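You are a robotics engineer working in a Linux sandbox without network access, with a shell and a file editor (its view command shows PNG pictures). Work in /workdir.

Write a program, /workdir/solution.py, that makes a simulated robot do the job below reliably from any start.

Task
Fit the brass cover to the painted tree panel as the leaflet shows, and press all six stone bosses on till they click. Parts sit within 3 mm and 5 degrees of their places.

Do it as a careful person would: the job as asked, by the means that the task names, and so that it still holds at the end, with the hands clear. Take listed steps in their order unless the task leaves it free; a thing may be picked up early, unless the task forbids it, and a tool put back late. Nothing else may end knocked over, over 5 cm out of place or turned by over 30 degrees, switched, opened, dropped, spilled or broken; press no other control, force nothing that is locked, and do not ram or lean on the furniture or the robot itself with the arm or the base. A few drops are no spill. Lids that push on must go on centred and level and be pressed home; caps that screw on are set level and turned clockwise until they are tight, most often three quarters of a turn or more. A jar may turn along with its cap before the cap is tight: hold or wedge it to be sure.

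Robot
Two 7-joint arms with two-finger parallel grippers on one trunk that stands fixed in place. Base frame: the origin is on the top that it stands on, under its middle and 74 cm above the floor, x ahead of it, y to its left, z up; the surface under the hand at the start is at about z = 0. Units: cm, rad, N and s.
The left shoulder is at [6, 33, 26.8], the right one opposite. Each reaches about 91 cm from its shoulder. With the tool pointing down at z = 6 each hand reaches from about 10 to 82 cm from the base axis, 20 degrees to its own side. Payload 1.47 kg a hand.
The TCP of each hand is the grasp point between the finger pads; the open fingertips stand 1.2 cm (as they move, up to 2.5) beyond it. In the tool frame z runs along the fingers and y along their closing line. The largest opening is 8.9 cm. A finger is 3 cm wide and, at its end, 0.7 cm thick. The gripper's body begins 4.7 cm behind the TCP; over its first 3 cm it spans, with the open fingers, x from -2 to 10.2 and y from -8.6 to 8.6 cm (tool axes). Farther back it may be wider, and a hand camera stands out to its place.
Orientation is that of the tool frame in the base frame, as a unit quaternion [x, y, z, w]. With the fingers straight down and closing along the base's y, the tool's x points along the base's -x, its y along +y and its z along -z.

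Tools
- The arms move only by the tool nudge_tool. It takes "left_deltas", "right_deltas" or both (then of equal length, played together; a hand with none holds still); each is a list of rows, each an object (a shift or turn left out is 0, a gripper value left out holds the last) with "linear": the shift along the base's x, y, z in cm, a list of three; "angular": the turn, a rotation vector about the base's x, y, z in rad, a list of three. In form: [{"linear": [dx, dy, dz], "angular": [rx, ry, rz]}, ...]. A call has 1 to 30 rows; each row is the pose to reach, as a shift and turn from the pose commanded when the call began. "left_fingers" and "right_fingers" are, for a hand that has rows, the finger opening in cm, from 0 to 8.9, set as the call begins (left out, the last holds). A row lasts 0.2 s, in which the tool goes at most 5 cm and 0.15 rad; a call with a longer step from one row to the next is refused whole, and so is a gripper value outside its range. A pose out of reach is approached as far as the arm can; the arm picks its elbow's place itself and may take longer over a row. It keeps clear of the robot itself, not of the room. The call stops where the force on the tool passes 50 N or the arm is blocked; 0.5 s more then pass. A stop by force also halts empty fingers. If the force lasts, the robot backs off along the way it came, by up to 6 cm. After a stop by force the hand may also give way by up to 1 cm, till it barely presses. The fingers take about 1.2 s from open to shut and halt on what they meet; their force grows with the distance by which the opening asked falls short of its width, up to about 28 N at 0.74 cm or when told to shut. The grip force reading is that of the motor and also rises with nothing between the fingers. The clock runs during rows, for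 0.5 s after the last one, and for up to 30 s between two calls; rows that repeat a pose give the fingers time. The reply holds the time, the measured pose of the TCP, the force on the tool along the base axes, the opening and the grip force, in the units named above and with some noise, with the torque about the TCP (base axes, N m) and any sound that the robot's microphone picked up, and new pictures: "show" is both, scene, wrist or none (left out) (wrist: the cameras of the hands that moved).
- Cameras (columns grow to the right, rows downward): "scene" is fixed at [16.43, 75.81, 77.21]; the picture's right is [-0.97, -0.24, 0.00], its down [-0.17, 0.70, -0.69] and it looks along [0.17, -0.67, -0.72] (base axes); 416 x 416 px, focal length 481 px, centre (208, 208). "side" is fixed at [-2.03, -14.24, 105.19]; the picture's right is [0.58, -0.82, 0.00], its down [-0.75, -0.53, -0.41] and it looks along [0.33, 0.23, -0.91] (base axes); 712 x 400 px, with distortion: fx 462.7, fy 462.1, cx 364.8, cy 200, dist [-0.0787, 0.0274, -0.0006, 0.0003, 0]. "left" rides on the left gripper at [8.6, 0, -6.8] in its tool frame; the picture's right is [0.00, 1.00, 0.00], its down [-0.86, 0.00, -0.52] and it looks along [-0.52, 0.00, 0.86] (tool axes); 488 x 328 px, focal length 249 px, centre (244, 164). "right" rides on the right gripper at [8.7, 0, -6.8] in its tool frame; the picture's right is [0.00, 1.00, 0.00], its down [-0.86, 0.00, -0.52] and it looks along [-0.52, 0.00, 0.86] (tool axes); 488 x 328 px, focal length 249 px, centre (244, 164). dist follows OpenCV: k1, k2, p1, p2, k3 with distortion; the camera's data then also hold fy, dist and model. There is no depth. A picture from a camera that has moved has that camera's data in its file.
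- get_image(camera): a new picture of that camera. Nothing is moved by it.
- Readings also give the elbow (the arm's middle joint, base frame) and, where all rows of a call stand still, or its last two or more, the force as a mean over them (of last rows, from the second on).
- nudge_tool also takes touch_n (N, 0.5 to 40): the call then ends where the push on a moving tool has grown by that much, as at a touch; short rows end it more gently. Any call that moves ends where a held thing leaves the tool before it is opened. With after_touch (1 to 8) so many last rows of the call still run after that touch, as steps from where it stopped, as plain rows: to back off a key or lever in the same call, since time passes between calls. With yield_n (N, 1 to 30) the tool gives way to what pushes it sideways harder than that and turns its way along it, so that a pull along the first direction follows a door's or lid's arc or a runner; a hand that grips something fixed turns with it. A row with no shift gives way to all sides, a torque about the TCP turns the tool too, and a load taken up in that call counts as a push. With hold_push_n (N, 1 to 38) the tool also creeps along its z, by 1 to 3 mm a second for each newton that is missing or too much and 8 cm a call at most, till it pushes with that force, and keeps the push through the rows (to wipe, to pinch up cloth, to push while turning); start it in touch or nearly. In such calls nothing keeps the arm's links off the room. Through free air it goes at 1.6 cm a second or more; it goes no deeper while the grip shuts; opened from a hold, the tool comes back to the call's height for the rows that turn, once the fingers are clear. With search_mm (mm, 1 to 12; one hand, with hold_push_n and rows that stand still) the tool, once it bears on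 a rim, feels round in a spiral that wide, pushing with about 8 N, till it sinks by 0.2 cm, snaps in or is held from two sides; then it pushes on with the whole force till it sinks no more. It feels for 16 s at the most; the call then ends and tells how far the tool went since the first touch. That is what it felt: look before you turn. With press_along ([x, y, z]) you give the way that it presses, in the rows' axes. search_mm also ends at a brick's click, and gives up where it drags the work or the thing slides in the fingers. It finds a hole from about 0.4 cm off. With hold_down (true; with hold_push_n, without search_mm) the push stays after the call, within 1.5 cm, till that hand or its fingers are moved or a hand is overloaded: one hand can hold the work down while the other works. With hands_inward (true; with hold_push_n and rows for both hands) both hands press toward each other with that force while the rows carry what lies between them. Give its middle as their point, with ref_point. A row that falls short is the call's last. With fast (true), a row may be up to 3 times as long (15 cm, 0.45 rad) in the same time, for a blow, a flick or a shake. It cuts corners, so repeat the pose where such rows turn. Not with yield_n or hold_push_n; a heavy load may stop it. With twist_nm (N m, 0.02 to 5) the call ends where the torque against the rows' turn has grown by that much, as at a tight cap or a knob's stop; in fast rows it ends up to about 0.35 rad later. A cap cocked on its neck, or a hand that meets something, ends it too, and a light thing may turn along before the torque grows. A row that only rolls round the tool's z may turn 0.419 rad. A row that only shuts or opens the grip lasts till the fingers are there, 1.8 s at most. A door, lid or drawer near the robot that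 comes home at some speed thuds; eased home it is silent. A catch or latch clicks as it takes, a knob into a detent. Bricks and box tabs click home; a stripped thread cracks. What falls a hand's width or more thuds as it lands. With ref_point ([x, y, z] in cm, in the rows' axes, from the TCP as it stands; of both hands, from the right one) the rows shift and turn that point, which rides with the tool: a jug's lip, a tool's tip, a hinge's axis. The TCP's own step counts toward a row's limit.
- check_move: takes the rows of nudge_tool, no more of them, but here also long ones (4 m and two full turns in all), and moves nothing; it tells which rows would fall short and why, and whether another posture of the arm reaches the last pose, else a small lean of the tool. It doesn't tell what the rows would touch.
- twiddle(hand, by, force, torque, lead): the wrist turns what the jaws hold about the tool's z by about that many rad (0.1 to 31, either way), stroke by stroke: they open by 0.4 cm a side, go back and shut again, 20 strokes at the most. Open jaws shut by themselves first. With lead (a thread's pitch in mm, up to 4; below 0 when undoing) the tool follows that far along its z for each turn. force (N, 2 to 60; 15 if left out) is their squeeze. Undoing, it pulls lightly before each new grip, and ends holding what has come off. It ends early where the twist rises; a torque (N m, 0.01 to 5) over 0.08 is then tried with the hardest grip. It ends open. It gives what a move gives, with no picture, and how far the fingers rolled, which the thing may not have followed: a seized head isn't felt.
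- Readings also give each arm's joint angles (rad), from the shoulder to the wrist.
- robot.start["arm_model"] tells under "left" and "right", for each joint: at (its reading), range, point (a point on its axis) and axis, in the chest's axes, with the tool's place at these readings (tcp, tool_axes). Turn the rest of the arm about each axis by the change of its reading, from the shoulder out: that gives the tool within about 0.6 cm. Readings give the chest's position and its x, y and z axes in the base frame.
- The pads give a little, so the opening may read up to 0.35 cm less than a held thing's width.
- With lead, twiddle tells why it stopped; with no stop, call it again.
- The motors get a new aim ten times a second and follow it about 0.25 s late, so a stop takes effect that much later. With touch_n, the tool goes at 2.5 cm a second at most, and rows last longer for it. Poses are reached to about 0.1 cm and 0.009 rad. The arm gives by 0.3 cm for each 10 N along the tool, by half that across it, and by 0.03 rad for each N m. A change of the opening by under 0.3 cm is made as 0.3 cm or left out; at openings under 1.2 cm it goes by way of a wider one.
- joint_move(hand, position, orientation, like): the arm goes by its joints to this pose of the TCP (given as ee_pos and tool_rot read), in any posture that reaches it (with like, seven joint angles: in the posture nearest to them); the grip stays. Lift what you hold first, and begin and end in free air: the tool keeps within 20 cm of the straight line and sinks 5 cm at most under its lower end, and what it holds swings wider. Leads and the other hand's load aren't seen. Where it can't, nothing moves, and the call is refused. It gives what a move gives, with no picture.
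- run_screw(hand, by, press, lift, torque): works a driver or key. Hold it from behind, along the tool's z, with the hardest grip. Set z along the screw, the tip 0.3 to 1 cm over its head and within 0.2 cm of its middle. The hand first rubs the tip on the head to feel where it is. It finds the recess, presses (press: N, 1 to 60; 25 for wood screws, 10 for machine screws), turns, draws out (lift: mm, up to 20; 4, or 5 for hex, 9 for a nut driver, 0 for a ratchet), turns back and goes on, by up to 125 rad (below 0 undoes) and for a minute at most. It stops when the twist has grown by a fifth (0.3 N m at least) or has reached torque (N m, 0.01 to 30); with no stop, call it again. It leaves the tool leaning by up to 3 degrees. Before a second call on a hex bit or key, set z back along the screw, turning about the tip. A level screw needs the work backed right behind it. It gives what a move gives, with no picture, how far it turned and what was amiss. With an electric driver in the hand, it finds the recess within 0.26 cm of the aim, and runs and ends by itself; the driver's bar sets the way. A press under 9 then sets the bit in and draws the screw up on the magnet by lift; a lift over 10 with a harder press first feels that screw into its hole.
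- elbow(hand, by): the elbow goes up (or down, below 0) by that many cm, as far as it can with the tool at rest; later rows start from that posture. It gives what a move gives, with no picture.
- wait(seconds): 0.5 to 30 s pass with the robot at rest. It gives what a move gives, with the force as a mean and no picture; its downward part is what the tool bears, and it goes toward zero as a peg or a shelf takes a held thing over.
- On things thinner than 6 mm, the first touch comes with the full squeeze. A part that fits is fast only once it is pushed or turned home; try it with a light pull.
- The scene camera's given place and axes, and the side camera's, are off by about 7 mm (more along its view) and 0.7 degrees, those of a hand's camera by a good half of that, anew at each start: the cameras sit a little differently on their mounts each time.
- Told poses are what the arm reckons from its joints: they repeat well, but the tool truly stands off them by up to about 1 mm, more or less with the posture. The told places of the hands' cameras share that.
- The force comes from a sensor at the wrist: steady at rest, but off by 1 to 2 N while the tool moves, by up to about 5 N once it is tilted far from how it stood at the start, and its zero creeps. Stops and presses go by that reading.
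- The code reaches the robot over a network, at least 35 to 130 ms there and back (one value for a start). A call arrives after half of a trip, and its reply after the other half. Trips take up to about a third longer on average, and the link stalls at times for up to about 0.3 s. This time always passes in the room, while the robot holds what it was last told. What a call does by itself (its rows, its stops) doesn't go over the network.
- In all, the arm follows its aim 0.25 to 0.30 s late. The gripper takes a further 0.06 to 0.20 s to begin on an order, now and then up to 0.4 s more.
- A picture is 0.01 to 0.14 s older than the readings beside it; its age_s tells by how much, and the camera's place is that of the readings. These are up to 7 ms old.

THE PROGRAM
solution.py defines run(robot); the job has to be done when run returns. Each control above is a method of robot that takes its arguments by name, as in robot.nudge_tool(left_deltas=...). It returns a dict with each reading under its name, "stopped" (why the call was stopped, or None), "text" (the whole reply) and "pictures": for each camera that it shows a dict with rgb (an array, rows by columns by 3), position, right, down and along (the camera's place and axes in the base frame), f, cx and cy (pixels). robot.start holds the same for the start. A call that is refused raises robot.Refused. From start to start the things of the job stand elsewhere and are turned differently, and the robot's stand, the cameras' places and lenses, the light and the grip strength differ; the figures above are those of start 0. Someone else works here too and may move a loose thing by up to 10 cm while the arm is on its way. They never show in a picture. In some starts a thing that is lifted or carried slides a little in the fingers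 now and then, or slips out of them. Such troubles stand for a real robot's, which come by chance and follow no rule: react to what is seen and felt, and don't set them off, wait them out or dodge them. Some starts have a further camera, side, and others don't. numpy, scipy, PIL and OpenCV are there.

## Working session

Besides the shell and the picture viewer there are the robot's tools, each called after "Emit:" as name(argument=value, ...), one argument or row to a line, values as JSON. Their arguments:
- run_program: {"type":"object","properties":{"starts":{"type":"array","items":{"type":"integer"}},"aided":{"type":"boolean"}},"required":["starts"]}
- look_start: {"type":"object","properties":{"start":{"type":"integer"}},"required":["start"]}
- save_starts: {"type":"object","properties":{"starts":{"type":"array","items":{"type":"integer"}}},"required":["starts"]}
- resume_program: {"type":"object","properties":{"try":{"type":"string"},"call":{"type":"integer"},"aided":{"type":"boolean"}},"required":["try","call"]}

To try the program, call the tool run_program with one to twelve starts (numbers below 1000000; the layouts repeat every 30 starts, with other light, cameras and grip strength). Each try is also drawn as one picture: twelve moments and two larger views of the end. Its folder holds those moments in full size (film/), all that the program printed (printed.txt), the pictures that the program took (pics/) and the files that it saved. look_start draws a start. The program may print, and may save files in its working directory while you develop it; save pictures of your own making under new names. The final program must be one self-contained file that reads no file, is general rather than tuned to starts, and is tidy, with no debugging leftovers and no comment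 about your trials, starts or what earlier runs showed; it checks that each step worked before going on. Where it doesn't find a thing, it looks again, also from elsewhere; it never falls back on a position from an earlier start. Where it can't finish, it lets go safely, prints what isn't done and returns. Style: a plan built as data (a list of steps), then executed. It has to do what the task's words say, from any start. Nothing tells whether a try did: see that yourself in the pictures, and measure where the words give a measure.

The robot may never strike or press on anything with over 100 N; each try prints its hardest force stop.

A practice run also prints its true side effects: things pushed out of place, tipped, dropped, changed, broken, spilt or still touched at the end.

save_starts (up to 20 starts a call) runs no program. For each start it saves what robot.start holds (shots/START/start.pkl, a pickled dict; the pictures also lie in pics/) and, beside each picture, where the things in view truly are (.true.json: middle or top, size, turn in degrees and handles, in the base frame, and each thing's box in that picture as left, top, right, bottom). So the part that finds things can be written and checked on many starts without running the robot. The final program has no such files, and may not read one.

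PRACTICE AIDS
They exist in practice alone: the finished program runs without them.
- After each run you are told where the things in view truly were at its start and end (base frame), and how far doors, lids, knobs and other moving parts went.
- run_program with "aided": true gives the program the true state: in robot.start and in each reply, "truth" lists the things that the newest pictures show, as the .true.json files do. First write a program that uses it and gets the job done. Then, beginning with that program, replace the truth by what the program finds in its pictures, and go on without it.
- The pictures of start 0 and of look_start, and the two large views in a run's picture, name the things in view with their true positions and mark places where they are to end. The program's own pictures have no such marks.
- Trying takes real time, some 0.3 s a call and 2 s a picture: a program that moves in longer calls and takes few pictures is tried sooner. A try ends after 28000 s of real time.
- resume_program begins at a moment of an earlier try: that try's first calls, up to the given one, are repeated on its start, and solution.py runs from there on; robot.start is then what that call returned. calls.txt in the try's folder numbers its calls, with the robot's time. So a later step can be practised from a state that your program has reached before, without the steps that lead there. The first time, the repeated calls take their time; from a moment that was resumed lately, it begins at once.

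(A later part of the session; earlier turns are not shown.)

```bash
cd /workdir && cat build.sh && wc -l src/* dev/*
```

```text
#!/bin/bash
cd /workdir
cat src/*.py > solution.py
if [ -n "$1" ]; then cat dev/debug.py >> solution.py; fi
if [ -n "$2" ]; then cat dev/$2.py >> solution.py; fi
python3 -m py_compile solution.py && wc -l solution.py
  211 src/00_geometry.py
  343 src/10_vision.py
  302 src/20_room.py
  151 src/30_hand.py
  155 src/40_grasp.py
  298 src/50_work.py
   40 src/60_plan.py
   55 dev/base.py
   75 dev/cal0.py
   28 dev/cal1.py
  109 dev/debug.py
   27 dev/dims.py
   18 dev/fitsheet.py
   47 dev/kin.py
   43 dev/off.py
    9 dev/rerec.py
   30 dev/t_a.py
   28 dev/t_grip.py
   18 dev/t_look.py
 1987 total
```

```bash
cd /workdir && cat src/00_geometry.py
```

```text
"""Fit the brass cover to the painted tree panel and press the six stone bosses on.

Each hand calibrates its camera on the panel's edges. Parts are found by laying their
outlines over the hand cameras' pictures. A part that lies tipped or awkwardly is first
set down flat on the board. Lengths are in cm, forces in N, poses are 4 x 4 matrices.
"""
import functools
import itertools
from dataclasses import dataclass

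import cv2
import numpy as np
from scipy.ndimage import map_coordinates
from scipy.optimize import least_squares, linprog
from scipy.spatial.transform import Rotation


# ---------------------------------------------------------------- poses and shapes

X, Y, Z = np.eye(3)


def pose(rotation=np.eye(3), position=(0, 0, 0)):
    matrix = np.eye(4)
    matrix[:3, :3], matrix[:3, 3] = rotation, position
    return matrix


def shift(x=0.0, y=0.0, z=0.0):
    return pose(position=(x, y, z))


def turn(axis, degrees):
    return pose(Rotation.from_rotvec(unit(axis) * np.radians(degrees)).as_matrix())


def twist(vector):
    """The small motion given by three shifts and a rotation vector."""
    return pose(Rotation.from_rotvec(vector[3:]).as_matrix(), vector[:3])


def placed(matrix, position):
    return pose(matrix[:3, :3], position)


def inverse(matrix):
    return np.linalg.inv(matrix)


def apply(matrix, points):
    """Points moved by one pose, or by each of a stack of poses."""
    return np.asarray(points) @ np.swapaxes(matrix[..., :3, :3], -1, -2) + matrix[..., None, :3, 3]


def unit(vector):
    return np.asarray(vector, float) / np.linalg.norm(vector)


def wrap(angle):
    return (angle + np.pi) % (2 * np.pi) - np.pi


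def angle_between(a, b):
    return np.degrees(np.arccos(np.clip(unit(a) @ unit(b), -1, 1)))


def tilt_of(matrix):
    return angle_between(matrix[:3, 2], Z)


def distance(a, b):
    return np.linalg.norm(a[:3, 3] - b[:3, 3])


def rotation_between(a, b):
    """The rotation vector, in base axes, that turns pose a into pose b."""
    return Rotation.from_matrix(b[:3, :3] @ a[:3, :3].T).as_rotvec()


def righted(matrix, degrees=None):
    """The pose turned about its own origin towards upright, by so much or all the way."""
    axis = np.cross(matrix[:3, 2], Z)
    axis = axis if np.linalg.norm(axis) > 1e-6 else matrix[:3, 1]
    return placed(turn(axis, tilt_of(matrix) if degrees is None else degrees) @ matrix, matrix[:3, 3])


def ramp(values, low, high):
    return np.clip((values - low) / (high - low), 0, 1)


def box(xs, ys, zs):
    return np.array(list(itertools.product(xs, ys, zs)), float)


def ring(radius, z, x=0.0, y=0.0, count=24):
    angles = np.linspace(0, 2 * np.pi, count, endpoint=False)
    return np.column_stack([x + radius * np.cos(angles), y + radius * np.sin(angles), np.full(count, z)])


def drum(radius, zs, x=0.0, y=0.0):
    return np.vstack([ring(radius, z, x, y) for z in zs])


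def lattice(xs, ys, zs, pitch):
    """Points that fill a box."""
    return box(*(np.linspace(a, b, int(np.ceil(abs(b - a) / pitch)) + 1) for a, b in (xs, ys, zs)))


# ---------------------------------------------------------------- the kit

BOARD_TOP, BLUE_TOP, PANEL_TOP, PIN_TOP = 1.2, 3.5, 3.6, 5.7
BOARD_HALF, PANEL_HALF = (15.0, 40.0), (10.1, 8.1)
CORNER_PINS = [(8.9, 6.9), (8.9, -6.9), (-8.9, 6.9), (-8.9, -6.9)]
ARCH_PINS = [(1.8, 3.6), (1.8, -3.6)]
PLATE = 1.2
COLLAR = 1.3
LEAFLET_HALF_WIDTH, LEAFLET_DEPTH, LEAFLET_HEIGHT = 21.0, 19.3, 26.5


@dataclass(eq=False)
class Kind:
    """A kind of part: convex brass pieces about its origin, with z up as it is fitted."""
    name: str
    form: str
    pieces: list
    half_length: float
    area: float
    stone: np.ndarray = None
    colour: str = None

    def __post_init__(self):
        self.solids = self.pieces + ([] if self.stone is None else [self.stone])
        self.vertices = self.points = np.vstack(self.solids)
        if self.form == "strip":
            self.points = np.vstack([lattice(*zip(piece.min(0), piece.max(0)), 0.6) for piece in self.pieces])
        self.underside = -self.vertices[:, 2].min()
        self.balance_point = 1.9 * X * (self.form == "arch")


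def strip(name, half, laps):
    across = (-1.2, 1.2)
    body = box((2.4 - half, half - 2.4), across, (-PLATE / 2, PLATE / 2))
    return Kind(name, "strip", [body, box((-half, half), across, laps)], half, 4.8 * half)


def arch():
    faces = (-PLATE / 2, PLATE / 2)
    angles = np.radians(np.linspace(-76, 76, 10))
    band = [np.array([(r * np.cos(a), r * np.sin(a), z) for a in ends for r in (2.87, 4.38) for z in faces])
            for ends in zip(angles, angles[1:])]
    return Kind("brass arch", "arch", band + [drum(1.1, faces, y=y) for _, y in ARCH_PINS], 4.7, 21)


def boss(colour, radius):
    collar = np.vstack([drum(radius, (-COLLAR / 2, COLLAR / 2 - 0.12)), ring(radius - 0.12, COLLAR / 2)])
    dome = np.vstack([ring(0.7 * radius * np.cos(a), COLLAR / 2 + 0.6 * np.sin(a))
                      for a in np.radians([0, 25, 50, 75])])
    return Kind(colour + " stone boss", "boss", [collar], radius, np.pi * radius ** 2, dome, colour)


LONG_STRIP = strip("long brass strip", 10.1, (-PLATE / 2, 0))
SHORT_STRIP = strip("short brass strip", 8.1, (0, PLATE / 2))
ARCH = arch()
RED_BOSS, GREEN_BOSS = boss("red", 1.15), boss("green", 0.95)
KINDS = [LONG_STRIP, SHORT_STRIP, ARCH, RED_BOSS, GREEN_BOSS]
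PEARL_ANGLES = np.radians(np.linspace(-67, 67, 9))
PEARLS = [drum(0.3, (PLATE / 2, PLATE / 2 + 0.2), 3.6 * np.cos(a), 3.6 * np.sin(a)) for a in PEARL_ANGLES]
BORE = ring(0.31, -COLLAR / 2)


@dataclass(eq=False)
class Part:
    """A part at a pose. misfit is the share of it that pictures contradict, gain the area they bear out."""
    kind: Kind
    pose: np.ndarray
    misfit: float = 0.0
    gain: float = 0.0

    def solids(self):
        return [apply(self.pose, solid) for solid in self.kind.solids]


# ---------------------------------------------------------------- the gripper

DOWN = pose(np.diag([-1.0, 1.0, -1.0]))
WIDE_OPEN = 8.9
ARM_GIVE = np.array([0.015, 0.015, 0.03])
CAMERA_PLACE = (8.65, 0, -6.8)


def fingertip(opening):
    """How far the fingertips stand beyond the TCP."""
    return np.interp(opening, [0, 1.5, 2.2, 3, 4, 6, 8.9], [2.45, 2.55, 2.54, 2.49, 2.42, 2.12, 1.22])


def finger_boxes(opening):
    """Extents of the fingertips, the fingers and their knuckles in the tool frame."""
    tip, half = fingertip(opening), opening / 2
    sections = [(1.5, 0.7, tip - 1.8, tip), (1.6, 1.25, tip - 3.8, tip - 1.8), (1.8, 2.3, -4.7, tip - 3.8)]
    return [((-x, x), (side * half, side * (half + thick)), (back, front))
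            for side in (1, -1) for x, thick, back, front in sections]


@functools.lru_cache
def gripper_points(opening):
    """Points on the fingers, the gripper's body and the camera, in the tool frame."""
    fingers = [lattice(*extents, 0.5 if extents[2][1] > 1 else 1.1) for extents in finger_boxes(opening)]
    reach = min(8.6, opening / 2 + 4.8)
    body = [lattice((-2.2, 2.2), (-reach, reach), (-7.7, -4.7), 1.6),
            lattice((2.2, 11), (-3, 3), (-10, -4.7), 2.2)]
    return np.vstack(fingers + body + [ring(4.8, z, count=12) for z in (-9, -12, -16, -20)])
```

```bash
cd /workdir && cat src/10_vision.py
```

```text
# ---------------------------------------------------------------- pictures

def disc(radius):
    return cv2.getStructuringElement(cv2.MORPH_ELLIPSE, (2 * radius + 1,) * 2)


def filled(image):
    """A map with its small enclosed gaps, such as highlights and pearls, filled in."""
    image = cv2.morphologyEx(image.astype(np.float32), cv2.MORPH_CLOSE, np.ones((3, 3)))
    _, labels, stats, _ = cv2.connectedComponentsWithStats((image < 0.5).astype(np.uint8), connectivity=4)
    gaps = (stats[labels, cv2.CC_STAT_AREA] < 300) & (labels > 0)
    return np.maximum(image, cv2.dilate(gaps.astype(np.float32), disc(1)))


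class View:
    """A hand camera's picture, with maps of how much each pixel looks like each material."""

    def __init__(self, picture, tool, opening, offset, mount, tint):
        axes = np.column_stack([picture["right"], picture["down"], picture["along"]])
        self.told = pose(offset[:3, :3] @ Rotation.from_matrix(axes).as_matrix(), apply(tool, [CAMERA_PLACE])[0])
        self.camera = self.told @ mount
        self.tool = tool
        self.lens = np.array([[picture["f"], 0, picture["cx"] - 0.5],
                              [0, picture["f"], picture["cy"] - 0.5], [0, 0, 1]])
        self.rgb = cv2.GaussianBlur(picture["rgb"].astype(np.float32), (0, 0), 0.7)
        self.shape = self.rgb.shape[:2]
        red, green, blue = np.log(self.rgb + 6).transpose(2, 0, 1)
        self.warm, self.yellow = warm, yellow = red - green - tint[0], green - blue - tint[1]
        glare = ramp(self.rgb[..., 0], 200, 240)
        golden = ramp(yellow + 0.14 * ramp(self.rgb[..., 0], 140, 210), 0.32, 0.48)
        brass = golden * ramp(warm, -0.06, 0.04) * ramp(warm, 0.52, 0.42)
        self.stone = {"red": filled(ramp(warm - yellow, 0.2, 0.45) * ramp(warm, 0.3, 0.5)),
                      "green": filled(ramp(warm, -0.14, -0.32) * ramp(yellow, 0.1, 0.22))}
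        stones = np.maximum(*self.stone.values())
        near_stone = cv2.dilate(cv2.erode(stones, np.ones((2, 2))), disc(3))
        rim = np.maximum(golden, ramp(warm, 0.25, 0.4)) * near_stone
        self.part = filled(np.clip(brass + glare + stones + rim, 0, 1))
        light = self.rgb.max(2) + 6
        sunk = ramp(cv2.morphologyEx(light, cv2.MORPH_CLOSE, disc(8)) / light, 1.5, 2.1)
        self.bore = sunk * cv2.erode(self.part, disc(2)) * (1 - near_stone)
        self.blue = ramp(yellow, -0.1, -0.25) * ramp(warm, 0, -0.15)
        self.paper = ramp(np.hypot(warm, yellow), 0.13, 0.08)
        links = [np.vstack([box(*knuckle), box((-2, 2), (0.5 * side, 6.5 * side), (-4.7,))])
                 for knuckle, side in zip(finger_boxes(opening)[2::3], (1, -1))]
        fingers = [apply(tool, solid) for solid in [box(*e) for e in finger_boxes(opening)] + links]
        self.fingers = fingers

    def project(self, points):
        local = (np.asarray(points) - self.camera[:3, 3]) @ self.camera[:3, :3]
        pixels = local @ self.lens.T
        return pixels[..., :2] / np.maximum(pixels[..., 2:], 0.5)

    def homography(self, origin, first, second):
        """From coordinates along two vectors of a plane to pixels."""
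        plane = np.column_stack([first, second, origin - self.camera[:3, 3]])
        return self.lens @ self.camera[:3, :3].T @ plane

    def on_level(self, pixels, height):
        rays = np.column_stack([pixels, np.ones(len(pixels))]) @ inverse(self.lens).T @ self.camera[:3, :3].T
        return self.camera[:3, 3] + rays * (height - self.camera[2, 3]) / rays[:, 2:]

    def sample(self, image, pixels):
        return map_coordinates(image, [pixels[..., 1], pixels[..., 0]], output=float, order=1, mode="nearest")

    def inside(self, pixels, border=1):
        return ((pixels > border) & (pixels < np.array(self.shape[::-1]) - 1 - border)).all(-1)

    def shows(self, pixels, hidden):
        return self.inside(pixels) & (self.sample(hidden.astype(np.float32), pixels) == 0)

    def cover(self, solids, margin=0):
        """The pixels that convex solids cover."""
        canvas = np.zeros(self.shape, np.uint8)
        for solid in solids:
            ahead = (solid - self.camera[:3, 3]) @ self.camera[:3, 2] > 1
            if ahead.sum() > 2:
                fill(canvas, self.project(solid[ahead]))
        return cv2.dilate(canvas, disc(margin)) > 0

    def behind_fingers(self):
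        return self.cover(self.fingers, 3)


def fill(canvas, pixels, value=255):
    hull = cv2.convexHull(np.round(np.clip(pixels, -2e4, 2e4) * 16).astype(np.int32))
    cv2.fillConvexPoly(canvas, hull, value, shift=4)


# ---------------------------------------------------------------- the panel and the cameras' mounts

PANEL_CORNERS = np.array([(x * PANEL_HALF[0], y * PANEL_HALF[1], BLUE_TOP)
                          for x, y in ((1, 1), (-1, 1), (-1, -1), (1, -1))])


def level_pose(x, y, yaw):
    return shift(x, y) @ turn(Z, np.degrees(yaw))


def spot_panel(view):
    """The panel's rough pose, with x from the painted ground to the tree's top, or None."""
    contours, _ = cv2.findContours((view.blue > 0.5).astype(np.uint8), cv2.RETR_EXTERNAL, cv2.CHAIN_APPROX_SIMPLE)
    for contour in sorted(contours, key=cv2.contourArea, reverse=True)[:3]:
        outline = view.on_level(contour[:, 0], PANEL_TOP)[:, :2]
        centre, size, angle = cv2.minAreaRect(outline.astype(np.float32))
        if np.abs(np.sort(size)[::-1] - 2 * np.array(PANEL_HALF)).max() < 2:
            yaw = np.radians(angle + (90 if size[0] < size[1] else 0))
            ends = [level_pose(*centre, yaw + half_turn) for half_turn in (0, np.pi)]
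            sky = lattice((5, 7.5), (-5, 5), (PANEL_TOP, PANEL_TOP), 1)
            return max(ends, key=lambda end: view.sample(view.blue, view.project(apply(end, sky))).mean())
    return None


def panel_edge_points(view, panel, reach):
    """Pixels where the blue face ends, near its expected edges, and the edge that each is on."""
    corners = apply(panel, PANEL_CORNERS)
    blueness, hidden = view.rgb[..., 2] - view.rgb[..., 0], view.behind_fingers().astype(np.float32)
    offsets, span = np.arange(-reach - 3, reach + 3.01, 0.25), 24
    edges, pixels = [], []
    for edge, (a, b) in enumerate(zip(corners, np.roll(corners, -1, 0))):
        line = view.project(a + (b - a) * np.linspace(0.03, 0.97, 50)[:, None])
        along = unit(line[-1] - line[0])
        outward = np.array([along[1], -along[0]])
        outward *= np.sign(outward @ (line[25] - view.project(corners.mean(0))))
        probes = line[:, None] + offsets[:, None] * outward
        profiles = np.mean([view.sample(blueness, probes + k * along) for k in (-1, 0, 1)], 0)
        usable = view.inside(probes).all(1) & (view.sample(hidden, probes).max(1) == 0)
        for point, profile in zip(line[usable], profiles[usable]):
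            k = np.argmax(profile[:-span] - profile[span:])
            high, low = profile[k], profile[k + span]
            if high > 10 and low < 0:
                depth = 0.25 * (ramp(profile[k:k + span + 1], low, high).sum() - 0.5)
                edges.append(edge)
                pixels.append(point + (offsets[k] + depth) * outward)
    return np.array(edges, int), np.array(pixels).reshape(-1, 2)


def calibrate(views, panel):
    """The camera's mount and the panel's pose that fit all views, and the misfit in pixels."""
    def misses(values, found):
        corners = apply(level_pose(*values[6:]), PANEL_CORNERS)
        gaps = [values[:6] / [0.5, 0.5, 0.8, 0.01, 0.01, 0.01]]
        for view, (edges, pixels) in zip(views, found):
            view.camera = view.told @ twist(values[:6])
            ends = view.project(corners)
            along = (np.roll(ends, -1, 0) - ends)[edges]
            away = pixels - ends[edges]
            gaps.append((away[:, 0] * along[:, 1] - away[:, 1] * along[:, 0]) / np.hypot(*along.T))
        return np.concatenate(gaps)

    values = np.r_[np.zeros(6), panel[:2, 3], np.arctan2(panel[1, 0], panel[0, 0])]
    for reach in (20, 6, 2):
        found = [panel_edge_points(view, level_pose(*values[6:]), reach) for view in views]
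        values = least_squares(misses, values, loss="soft_l1", f_scale=0.3, x_scale="jac", args=(found,)).x
        gaps = misses(values, found)
    misfit = np.median(np.abs(gaps)) if len(gaps) > 60 * len(views) else np.inf
    return twist(values[:6]), level_pose(*values[6:]), misfit


def tint_of(views, panel):
    """The camera's colour cast: how far the board round the panel is off its own colour."""
    x, y = PANEL_HALF
    wood = apply(panel, lattice((-x - 4, x + 4), (-y - 12, y + 12), (BOARD_TOP, BOARD_TOP), 0.5))
    colours = []
    for view in views:
        pixels = view.project(wood)
        hidden = view.behind_fingers() | view.cover([apply(panel, PANEL_CORNERS)], 20) | (view.part > 0.3)
        pixels = pixels[view.shows(pixels, hidden)]
        colours.append(np.column_stack([view.sample(view.warm, pixels), view.sample(view.yellow, pixels)]))
    return np.median(np.vstack(colours), 0) - (0.10, 0.16)


class Painting:
    """The colours of the painted tree, by which the panel is followed when it shifts in its cleats."""

    def __init__(self, views, panel, hidden):
        points = lattice((-7.4, 7.4), (-5.4, 5.4), (PANEL_TOP, PANEL_TOP), 0.1)
        colours, counts = np.zeros((2, len(points)))
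        for view, mask in zip(views, hidden):
            pixels = view.project(apply(panel, points))
            shown = view.shows(pixels, mask)
            colours, counts = colours + shown * view.sample(view.yellow, pixels), counts + shown
        self.points, self.colours = points[counts > 0], (colours / np.maximum(counts, 1))[counts > 0]

    def follow(self, view, panel, hidden):
        """The panel's pose as a view has it, or None if the view shows too little of the painting."""
        def misses(values, image):
            swollen = points * (1 + values[3], 1 + values[3], 1)
            colours = view.sample(image, view.project(apply(panel @ level_pose(*values[:3]), swollen)))
            return np.r_[(colours - colours.mean()) / (colours.std() + 1e-6) - known, 100 * values[3]]

        shown = view.shows(view.project(apply(panel, self.points)), hidden)
        if (self.colours[shown] > 0).sum() < 0.3 * (self.colours > 0).sum():
            return None
        points, known = self.points[shown], (self.colours[shown] - self.colours[shown].mean()) / self.colours[shown].std()
        values = np.zeros(4)
        for blur in (4, 1):
            image = cv2.GaussianBlur(view.yellow, (0, 0), blur)
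            values = least_squares(misses, values, loss="soft_l1", f_scale=0.4, x_scale=(1, 1, 0.2, 0.2),
                                   args=(image,), max_nfev=25).x
        self.debug = values, np.mean(misses(values, image) ** 2), shown.mean()
        return panel @ level_pose(*values[:3]) if np.mean(misses(values, image) ** 2) < 0.25 else None


# ---------------------------------------------------------------- fitting outlines

class Patch:
    """The piece of a view round a part, to compare with the part's drawn outline."""
    FINE = 3

    def __init__(self, view, kind, guess, ignored, blur):
        self.view, self.kind = view, kind
        pixels = view.project(apply(guess, kind.vertices))
        self.scale = view.lens[0, 0] / distance(view.camera, guess)
        self.step = max(1, int(blur * self.scale / 1.2))
        self.blur = max(0.8, blur * self.scale / self.step)
        border = 1.2 * self.scale + 3 * blur * self.scale
        self.low = np.maximum(pixels.min(0) - border, 0).astype(int)
        high = np.minimum(pixels.max(0) + border, view.shape[::-1]).astype(int)
        self.size = (high - self.low) // self.step
        self.usable = self.size.min() > 4
        if self.usable:
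            if kind is ARCH:
                ignored = ignored | view.cover([apply(guess, pearl) for pearl in PEARLS], 1)
            self.weight = (self.crop((~ignored).astype(np.float32)) > 0.99).astype(np.float32)
            maps = [view.part] + ([view.stone[kind.colour], view.bore] if kind.colour else [])
            self.seen = self.soften([self.crop(image) for image in maps])

    def crop(self, image):
        (x, y), (right, bottom) = self.low, self.low + self.size * self.step
        return cv2.resize(image[y:bottom, x:right], tuple(self.size), interpolation=cv2.INTER_AREA)

    def soften(self, layers):
        return np.array([cv2.GaussianBlur(layer * self.weight, (0, 0), self.blur) for layer in layers])

    def draw(self, matrix):
        """The part's outline and, for a boss, those of its stone and its bore."""
        def outline(solid):
            pixels = self.view.project(apply(matrix, solid))
            return (pixels - self.low + 0.5) * self.FINE / self.step - 0.5

        layers = [np.zeros(self.size[::-1] * self.FINE, np.uint8) for _ in self.seen]
        for solid in self.kind.solids:
            fill(layers[0], outline(solid))
        if self.kind.colour:
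            eye_height = (self.view.camera[:3, 3] - matrix[:3, 3]) @ matrix[:3, 2]
            fill(layers[1], outline(self.kind.stone))
            if eye_height < COLLAR / 2:
                fill(layers[1], outline(self.kind.pieces[0]), 0)
            if eye_height < -COLLAR / 2:
                fill(layers[2], outline(BORE))
        return self.soften([cv2.resize(layer, tuple(self.size), interpolation=cv2.INTER_AREA) / np.float32(255)
                            for layer in layers])

    def areas(self, matrix):
        """The areas that the picture contradicts, that are drawn and that it bears out."""
        drawn = self.draw(matrix)
        near = cv2.dilate((drawn[0] > 0.5).astype(np.uint8), disc(int(0.35 * self.scale / self.step) + 1))
        wrong = (drawn[:2] - self.seen[:2]) ** 2 * near
        gain = (drawn * (2 * self.seen - drawn)).sum((1, 2)) @ [1, 1, 2][:len(drawn)]
        return np.array([wrong.sum(), drawn[0].sum(), gain]) * (self.step / self.scale) ** 2


class Evidence:
    """Views of a part, with the pixels to leave out of each."""

    def __init__(self, views, ignored):
        self.views, self.ignored = views, ignored

    def patches(self, kind, guess, blur):
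        patches = [Patch(view, kind, guess, mask, blur) for view, mask in zip(self.views, self.ignored)]
        return [patch for patch in patches if patch.usable]

    def judge(self, kind, matrix, patches=None):
        patches = self.patches(kind, matrix, 0.08) if patches is None else patches
        wrong, area, gain = np.sum([(0, 0, 0)] + [patch.areas(matrix) for patch in patches], 0)
        return Part(kind, matrix, wrong / area if area > 0.5 else 1.0, gain)

    def fit(self, kind, guess, spread, blurs=(0.25, 0.08)):
        """The part near guess whose outline fits the views best.

        spread says how far it may stray along and about each of its own axes.
        """
        lever = max(kind.half_length, 1.0)
        free = [k for k in range(6) if spread[k] > 0]
        prior = np.r_[1 / np.array(spread, float)[free] ** 2, 1 / 0.06 ** 2]
        values = np.zeros(6)
        for blur in blurs:
            patches = self.patches(kind, guess @ twist(values), blur)
            steps = np.diag(blur * np.array([1, 1, 1, 1 / min(lever, 2.5), 1 / lever, 1 / lever]))[free]
            for _ in range(6):
                normal, pull = np.diag(prior), -prior * np.r_[values[free], 0]
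                for patch in patches:
                    drawn = patch.draw(guess @ twist(values))
                    slopes = [(patch.draw(guess @ twist(values + s)) - patch.draw(guess @ twist(values - s)))
                              / (2 * s.sum()) for s in steps]
                    swell = np.hypot(*np.gradient(drawn, axis=(1, 2))) * patch.scale / patch.step
                    columns = np.reshape(slopes + [swell], (len(free) + 1, -1))
                    normal += columns @ columns.T
                    pull += columns @ (patch.seen - drawn).ravel()
                change = np.linalg.solve(normal, pull)[:-1]
                size = np.abs(change / steps.sum(1)).max()
                values[free] += change / max(1, size / 2.5)
                if size < 0.1:
                    break
        return self.judge(kind, guess @ twist(values), patches)

    def pearls_show(self, arch_pose):
        """Whether the arch's upper face is the one with the pearls."""
        def yellowness(view, angles):
            lift = np.sign(arch_pose[2, 2]) * (PLATE / 2 + 0.08)
            dots = np.column_stack([3.6 * np.cos(angles), 3.6 * np.sin(angles), 0 * angles + lift])
            return np.median(view.sample(view.yellow, view.project(apply(arch_pose, dots))))

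        between = (PEARL_ANGLES[1:] + PEARL_ANGLES[:-1]) / 2
        return max(yellowness(view, between) - yellowness(view, PEARL_ANGLES) for view in self.views) > 0.1

    def pattern_shows(self, part):
        """Whether a strip's upper face is the one with the pattern."""
        lift = np.sign(part.pose[2, 2]) * PLATE / 2
        body = part.kind.half_length - 3
        contrasts = []
        for view in self.views:
            light = np.log(view.rgb.sum(2) + 18)
            grain = np.abs(light - cv2.GaussianBlur(light, (0, 0), 2.5))
            pixels = view.project(apply(part.pose, lattice((-body, body), (-0.4, 0.4), (lift, lift), 0.1)))
            contrasts.append(view.sample(grain, pixels).mean())
        return max(contrasts)

    def tipped_boss(self, kind, rough):
        """The boss near a rough pose, leaning whichever way fits best."""
        middle = self.fit(kind, rough, (1, 1, 1, 0, 0, 0), (0.4, 0.2)).pose @ shift(z=0.15)
        leans = [turn(Z, yaw) @ turn(Y, tilt) for tilt, count in ((0, 1), (40, 8), (90, 12), (135, 10), (180, 1))
                 for yaw in np.arange(count) * 360 / count]
        patches = self.patches(kind, middle, 0.15)
        guesses = sorted((middle @ lean @ shift(z=-0.15) for lean in leans),
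                         key=lambda guess: -self.judge(kind, guess, patches).gain)
        return max((self.fit(kind, guess, (1, 1, 1, 0.5, 0.5, 0), (0.25, 0.08)) for guess in guesses[:4]), key=gain_of)


def gain_of(part):
    return part.gain
```

```bash
cd /workdir && cat src/20_room.py
```

```text
# ---------------------------------------------------------------- the room

CELL = 0.25
GRID_ORIGIN, GRID_SHAPE = np.array([-10.0, -85.0]), (640, 370)
GRID = np.dstack([np.dstack(np.indices(GRID_SHAPE)[::-1]) * CELL + GRID_ORIGIN, np.zeros(GRID_SHAPE)])
SHOULDERS = {"left": (6.0, 33.0), "right": (6.0, -33.0)}
TABLE = ((-45.0, 37.0), (-62.0, 56.0))


def cells_of(points):
    return (np.asarray(points)[..., :2] - GRID_ORIGIN) / CELL


def footprint(solids):
    canvas = np.zeros(GRID_SHAPE, np.uint8)
    for solid in solids:
        fill(canvas, cells_of(solid))
    return canvas > 0


def grown(image, radius):
    return cv2.dilate(image.astype(np.float32), disc(int(round(radius / CELL))))


def look_up(image, points):
    cells = np.round(cells_of(points)).astype(int)
    return image[np.clip(cells[..., 1], 0, GRID_SHAPE[0] - 1), np.clip(cells[..., 0], 0, GRID_SHAPE[1] - 1)]


def tent(leaflet):
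    """The leaflet as a solid; its pose is at the middle of its front foot."""
    across = (-LEAFLET_HALF_WIDTH, LEAFLET_HALF_WIDTH)
    return apply(leaflet, np.vstack([box((0, LEAFLET_DEPTH), across, (0,)),
                                     box((LEAFLET_DEPTH / 2,), across, (LEAFLET_HEIGHT,))]))


def spot_leaflet(views, panel):
    """The pose of the leaflet behind the board that covers the most white paper, or None."""
    ups, acrosses = np.linspace(0.01, 0.35, 8), np.linspace(-1, 1, 29) * (LEAFLET_HALF_WIDTH - 0.3)
    face = np.array([(up * LEAFLET_DEPTH / 2, y, up * LEAFLET_HEIGHT) for up in ups for y in acrosses])
    surround = np.vstack([face[:29] - (1.2, 0, 0.3), face[::29] - 1.2 * Y, face[28::29] + 1.2 * Y])
    border = np.vstack([face[:29], face[::29], face[28::29]])
    options = np.array([panel @ shift(x, y) for x in np.arange(12, 26, 0.5) for y in np.arange(-20, 20, 0.5)])
    scores = np.zeros(len(options))
    for view in views:
        paper = np.where(view.behind_fingers(), 0, view.paper)
        inner, outer = (view.project(apply(options, points)) for points in (border, surround))
        step = view.sample(paper, inner) - view.sample(paper, outer)
        scores += (step * (view.inside(inner) & view.inside(outer))).sum(1)
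    return options[scores.argmax()] if scores.max() > 15 else None


class Room:
    """What stands where, as heights over a grid of the table."""

    def __init__(self, panel, leaflet):
        self.board, self.panel, self.leaflet = panel, panel, leaflet
        self.places = []
        self.loose = np.zeros(GRID_SHAPE, np.float32)
        self.outlines = np.zeros(GRID_SHAPE, np.float32)
        x, y = PANEL_HALF
        self.slab = apply(panel, box((-x, x), (-y, y), (BOARD_TOP, PANEL_TOP)))
        self.cleats = [apply(panel, box((a * (x - 2.8), a * (x + 1.0)), (b * (y - 2.8), b * (y + 1.0)), (1.2, 1.9)))
                       for a in (1, -1) for b in (1, -1)]
        self.bases = [drum(r, zs, *at) for at in SHOULDERS.values() for r, zs in ((6.5, (0, 1.5)), (5.5, (0, 33)))]
        self.post = drum(6.5, (0, 60))
        local = apply(inverse(panel), GRID)
        self.on_board = (np.abs(local[..., :2]) < BOARD_HALF).all(-1)
        self.on_panel = footprint([self.slab])
        self.on_table = np.all([(local[..., k] > low) & (local[..., k] < high)
                                for k, (low, high) in enumerate(TABLE)], 0)
        self.ground = np.where(self.on_panel, PANEL_TOP, BOARD_TOP * self.on_board)
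        front = apply(inverse(leaflet), GRID)
        slope = LEAFLET_HEIGHT * (1 - np.abs(2 * front[..., 0] / LEAFLET_DEPTH - 1))
        self.tall = np.where(np.abs(front[..., 1]) < LEAFLET_HALF_WIDTH + 0.5, np.maximum(slope, 0), 0)
        self.tall[(local[..., 0] > TABLE[0][1]) | (local[..., 1] < TABLE[1][0] - 8)] = 200
        self.tall[footprint([self.post])] = 60
        self.for_links = grown(np.maximum(self.tall, self.ground), 6)
        self.update()

    @property
    def pins(self):
        return [apply(self.panel, drum(0.25, (PANEL_TOP, PIN_TOP), *pin)) for pin in CORNER_PINS + ARCH_PINS]

    @property
    def fitted(self):
        """The solids of the parts that are in their places."""
        return [solid for kind, place in self.places for solid in Part(kind, self.panel @ place).solids()]

    def update(self):
        """Rebuild the height maps, from a tight one to one with much room to spare."""
        heights = np.maximum(self.ground, grown(self.tall, 0.75))
        for solid in self.cleats + self.pins + self.bases + self.fitted:
            heights = np.maximum(heights, footprint([solid]) * solid[:, 2].max())
        self.support = np.where(heights < 7, heights, self.ground)
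        heights = np.maximum(heights, self.loose)
        self.heights = [grown(heights, margin) for margin in (0, 0.25, 0.5, 0.75, 1.5)]

    def spare(self, points):
        """For each set of points, over how many of the height maps it stays: 0 is a collision."""
        return sum((points[..., 2] - look_up(heights, points)).min(-1) > 0.1 for heights in self.heights)

    def clutter(self, view):
        """The pixels of a view in which no loose part can be made out."""
        solids = self.pins + self.fitted + self.bases + [self.post, tent(self.leaflet)] + self.cleats
        sides = view.cover([self.slab], 2) & ~view.cover([self.slab[1::2]])
        return view.behind_fingers() | view.cover(solids, 2) | sides

    def evidence(self, views, position):
        """Views of a loose part, without what may hide it or be taken for it."""
        ignored = [self.clutter(view) for view in views]
        if not look_up(grown(self.on_panel, 0.5), position):
            ignored = [mask | view.cover([self.slab]) for view, mask in zip(views, ignored)]
        for view, mask in zip(views, ignored):
            eye = apply(inverse(self.board), view.camera[None, :3, 3])[0]
            for axis, sense in itertools.product((0, 1), (1, -1)):
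                edge = BOARD_HALF[axis]
                spans = [(-half, half) for half in BOARD_HALF]
                if sense * eye[axis] < edge and not look_up(self.on_board, position):
                    spans[axis] = (sense * (edge - 1.0), sense * edge)
                    mask |= view.cover([apply(self.board, box(*spans, (BOARD_TOP,)))]) & (view.part < 0.5)
        return Evidence(views, ignored)

    def settled(self, kind, matrix, nudge=(0, 0)):
        """The pose, near the given one, in which a part rests on what is under it."""
        for _ in range(3):
            points = apply(matrix, kind.points)
            weight = apply(matrix, [kind.balance_point])[0] + (*nudge, 0)
            levers = np.column_stack([np.ones(len(points)), points[:, :2] - weight[:2]])
            gaps = points[:, 2] - look_up(self.support, points)
            rise, *slope = linprog([1, 0, 0], -levers, gaps, bounds=[(None, None), (-0.4, 0.4), (-0.4, 0.4)]).x
            matrix = shift(*weight + rise * Z) @ twist(np.array([0, 0, 0, slope[1], -slope[0], 0])) \
                @ shift(*-weight) @ matrix
        return matrix

    def resting(self, evidence, kind, attitude):
        """The part that fits the views best while it rests in about that attitude."""
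        sliding = [float(abs(component) < 0.7) for component in attitude[2, :3]]
        spread = sliding + [0.3 * (1 - free) * (kind.form != "boss") for free in sliding]
        attitude = placed(attitude, [*attitude[:2, 3], 0])
        low = apply(attitude, kind.vertices)[:, 2].min()
        flat = shift(z=look_up(self.support, apply(attitude, [kind.balance_point])[0]) - low) @ attitude
        options = [evidence.fit(kind, flat, spread, (0.5, 0.2, 0.08))]
        points = apply(options[0].pose, kind.points)
        if kind.form != "boss" and np.ptp(look_up(self.support, points)) > 0.1:
            for nudge in ((0.5, 0.5), (-0.5, 0.5), (0.5, -0.5), (-0.5, -0.5)):
                rest = self.settled(kind, options[0].pose, nudge)
                if all(np.abs(rest - option.pose)[2].max() > 0.05 for option in options):
                    rest = self.settled(kind, evidence.fit(kind, rest, spread).pose, nudge)
                    options.append(evidence.fit(kind, rest, spread, (0.08,)))
        return max(options, key=gain_of)

    def recognise(self, kinds, rough, views):
        """The kind and the full pose of the loose part near a level pose, whichever way up it lies."""
        evidence = self.evidence(views, rough[:3, 3])
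        if kinds[0].form == "boss":
            free = max((evidence.tipped_boss(kind, rough) for kind in kinds), key=gain_of)
            rests = [self.resting(evidence, kind, placed(rough, free.pose[:3, 3])) for kind in kinds]
        else:
            rolls = (0, 180, 90, -90) if kinds[0].form == "strip" else (0,)
            rests = [self.resting(evidence, kind, rough @ turn(X, roll)) for kind in kinds for roll in rolls]
            rest = max(rests, key=gain_of)
            free = evidence.fit(rest.kind, rest.pose, (1, 1, 1, 0.5, 0.5, 0.5), (0.4, 0.15, 0.08))
        rest = max(rests, key=gain_of)
        best = rest if rest.gain > 0.93 * free.gain else free
        if best.kind is ARCH and not evidence.pearls_show(best.pose):
            best.pose = best.pose @ turn(X, 180)
        best.debug = [round(r.gain / free.gain, 3) for r in rests]
        if best.kind.form == "strip": best.debug.append('pattern %.3f' % evidence.pattern_shows(best))
        return best

    def carve(self, views, without=None):
        """Enter the loose things on which the views agree, where at least two of them see."""
        levels = np.arange(0.5, 5.6, 0.6)
        sums, counts = np.zeros((2, len(levels)) + GRID_SHAPE, np.float32)
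        for view in views:
            seen = view.part if without is None else view.part * ~view.cover(without.solids(), 3)
            clear = ~self.clutter(view)
            beside_panel = clear & ~view.cover([self.slab])
            sideways = np.linalg.norm(GRID[..., :2] - view.camera[:2, 3], axis=-1)
            for k, level in enumerate(levels):
                to_pixels = view.homography(np.r_[GRID_ORIGIN, level], CELL * X, CELL * Y)
                value, valid = (cv2.warpPerspective(image.astype(np.float32), to_pixels, GRID_SHAPE[::-1],
                                                    flags=cv2.INTER_LINEAR | cv2.WARP_INVERSE_MAP)
                                for image in (seen, clear if level > PANEL_TOP else beside_panel))
                valid = (valid > 0.99) & (sideways < 1.3 * (view.camera[2, 3] - level))
                sums[k] += value * valid
                counts[k] += valid
        levels = levels[:, None, None]
        counted = (counts >= 2) & self.on_table & (levels > self.ground) & (levels < self.ground + 2)
        shares = sums * counted / np.maximum(counts, 1)
        heights = ((shares > 0.66) * (levels + 0.7)).max(0)
        heights *= cv2.morphologyEx((heights > 0).astype(np.uint8), cv2.MORPH_OPEN, np.ones((2, 2)))
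        self.loose = np.where(counted.any(0), heights, self.loose)
        self.outlines = np.where(counted.any(0), shares.max(0), self.outlines)
        if without is not None:
            self.forget(without)
        self.update()

    def forget(self, part):
        kept = grown(footprint(part.solids()), 0.4) == 0
        self.loose, self.outlines = self.loose * kept, self.outlines * kept

    def find_loose(self, counts):
        """Level poses of the loose parts, as many of each kind as counts asks for, big ones first."""
        left, found = self.outlines.astype(np.float32), []
        kinds = [kind for kind in (LONG_STRIP, SHORT_STRIP, ARCH) for _ in range(counts.get(kind, 0))]
        for kind in kinds + [GREEN_BOSS] * (counts.get(RED_BOSS, 0) + counts.get(GREEN_BOSS, 0)):
            score, matrix = best_match(kind, left)
            if score > 0.55:
                matrix[2, 3] = look_up(self.ground, matrix[:3, 3]) + PLATE / 2
                found.append(Part(kind, matrix, 1 - score))
                left = left * (grown(footprint(found[-1].solids()), 0.75) == 0)
        return found


def best_match(kind, outlines):
    """The level pose at which a kind's plan view best matches a map, and how well (1 at best)."""
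    if not outlines.any():
        return 0.0, None
    half = int((kind.half_length + 2) / CELL)
    rows, columns = np.nonzero(outlines > 0.3) if outlines.max() > 0.3 else np.nonzero(outlines)
    area = np.pad(outlines[rows.min():rows.max() + 1, columns.min():columns.max() + 1], half)
    core = np.diag([1, 0.45, 1, 1]) if kind.form == "strip" else np.eye(4)
    best = (-1.0, None)
    for yaw in range(0, {"strip": 180, "arch": 360, "boss": 1}[kind.form], 3 if kind.form == "strip" else 6):
        inner, whole = np.zeros((2, 2 * half + 1, 2 * half + 1), np.uint8)
        for solid in kind.solids:
            fill(inner, apply(turn(Z, yaw) @ core, solid)[:, :2] / CELL + half, 1)
            fill(whole, apply(turn(Z, yaw), solid)[:, :2] / CELL + half, 1)
        rim = grown(whole, 1.5) - grown(whole, 0.5)
        template = (inner / inner.sum() - 1.5 * rim / rim.sum()).astype(np.float32)
        _, score, _, at = cv2.minMaxLoc(cv2.matchTemplate(area, template, cv2.TM_CCORR))
        if score > best[0]:
            position = (np.array(at) + (columns.min(), rows.min())) * CELL + GRID_ORIGIN
            best = (score, shift(*position) @ turn(Z, yaw))
    return best


# ---------------------------------------------------------------- the arms

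def spin(axis, angles):
    """Rotation matrices about one axis for an array of angles."""
    cross = np.cross(np.eye(3), unit(axis))
    return np.eye(3) + np.sin(angles)[:, None, None] * cross + (1 - np.cos(angles))[:, None, None] * (cross @ cross)


class Arm:
    """An arm's kinematics; all methods work on stacks of postures or poses."""

    def __init__(self, start, side):
        model = start["arm_model"][side]
        chest, axes = np.array(start["chest position"]), np.array(start["chest axes"])
        self.at, self.limits = np.array(model["at"]), np.array(model["range"])
        self.points, self.axes = np.array(model["point"]) @ axes + chest, np.array(model["axis"]) @ axes
        tool_axes = Rotation.from_matrix((np.array(model["tool_axes"]) @ axes).T).as_matrix()
        self.tool = pose(tool_axes, np.array(model["tcp"]) @ axes + chest)

    def forward(self, postures):
        """The tool's poses, and the joints' places and axes."""
        motion = np.tile(np.eye(4), (len(postures), 1, 1))
        points, axes = [], []
        for joint, (point, axis) in enumerate(zip(self.points, self.axes)):
            points.append(motion[:, :3, :3] @ point + motion[:, :3, 3])
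            axes.append(motion[:, :3, :3] @ axis)
            motion[:, :3, :3] = motion[:, :3, :3] @ spin(axis, postures[:, joint] - self.at[joint])
            motion[:, :3, 3] = points[-1] - motion[:, :3, :3] @ point
        return motion @ self.tool, np.stack(points, 1), np.stack(axes, 1)

    def solve(self, tools, seeds=None):
        """Postures with the elbow up for the tool's poses, and whether each is reached."""
        if seeds is None:
            wrist = tools[:, :3, 3] - 22 * tools[:, :3, 2] - self.points[0]
            bearing, level = np.arctan2(wrist[:, 1], wrist[:, 0]), tools @ DOWN
            yaw = np.arctan2(level[:, 1, 0] - level[:, 0, 1], level[:, 0, 0] + level[:, 1, 1])
            sense = np.sign(self.axes[0, 2])
            seeds = np.tile([0, 0, 0, 2.1, 0, 1.1, 0], (len(tools), 1))
            seeds[:, 0], seeds[:, 6] = sense * bearing, -sense * wrap(yaw - bearing - np.pi)
        postures = seeds.copy()
        for step in range(30):
            reached, points, axes = self.forward(postures)
            turns = Rotation.from_matrix(tools[:, :3, :3] @ reached[:, :3, :3].transpose(0, 2, 1)).as_rotvec()
            miss = np.hstack([tools[:, :3, 3] - reached[:, :3, 3], 25 * turns])
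            slopes = np.concatenate([np.cross(axes, reached[:, None, :3, 3] - points), 25 * axes], 2)
            relax = -postures * [0, 0, 0.3, 0, 0.15, 0, 0] * (step < 22)
            rest = miss - np.einsum("nj,njk->nk", relax, slopes)
            damped = slopes.transpose(0, 2, 1) @ slopes + 2 * np.eye(6)
            change = relax + (slopes @ np.linalg.solve(damped, rest[..., None]))[..., 0]
            change /= np.maximum(1, np.abs(change).max(1, keepdims=True) / 0.4)
            postures = np.clip(postures + change, self.limits[:, 0] + 0.12, self.limits[:, 1] - 0.12)
        return postures, (np.linalg.norm(miss, axis=1) < 0.1) & (postures[:, 3] > 0.45)

    def links(self, postures):
        """Points along the arm: from its foot to the elbow, then on to the fingers and the camera."""
        tools, points, _ = self.forward(postures)
        foot = points[:, 0] * (1, 1, 0.3)
        chain = [foot, points[:, 0], points[:, 3], points[:, 5], points[:, 6] - 9 * tools[:, :3, 2]]
        between = [a + (b - a) * share for a, b in zip(chain, chain[1:]) for share in (0, 0.33, 0.66)]
        hand = apply(tools, [(0, 0, -24), (0, 0, -17), (0, 0, -10), (6, 0, -8), (0, 0, -4)])
        return np.concatenate([np.stack(between, 1), hand], 1)
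```

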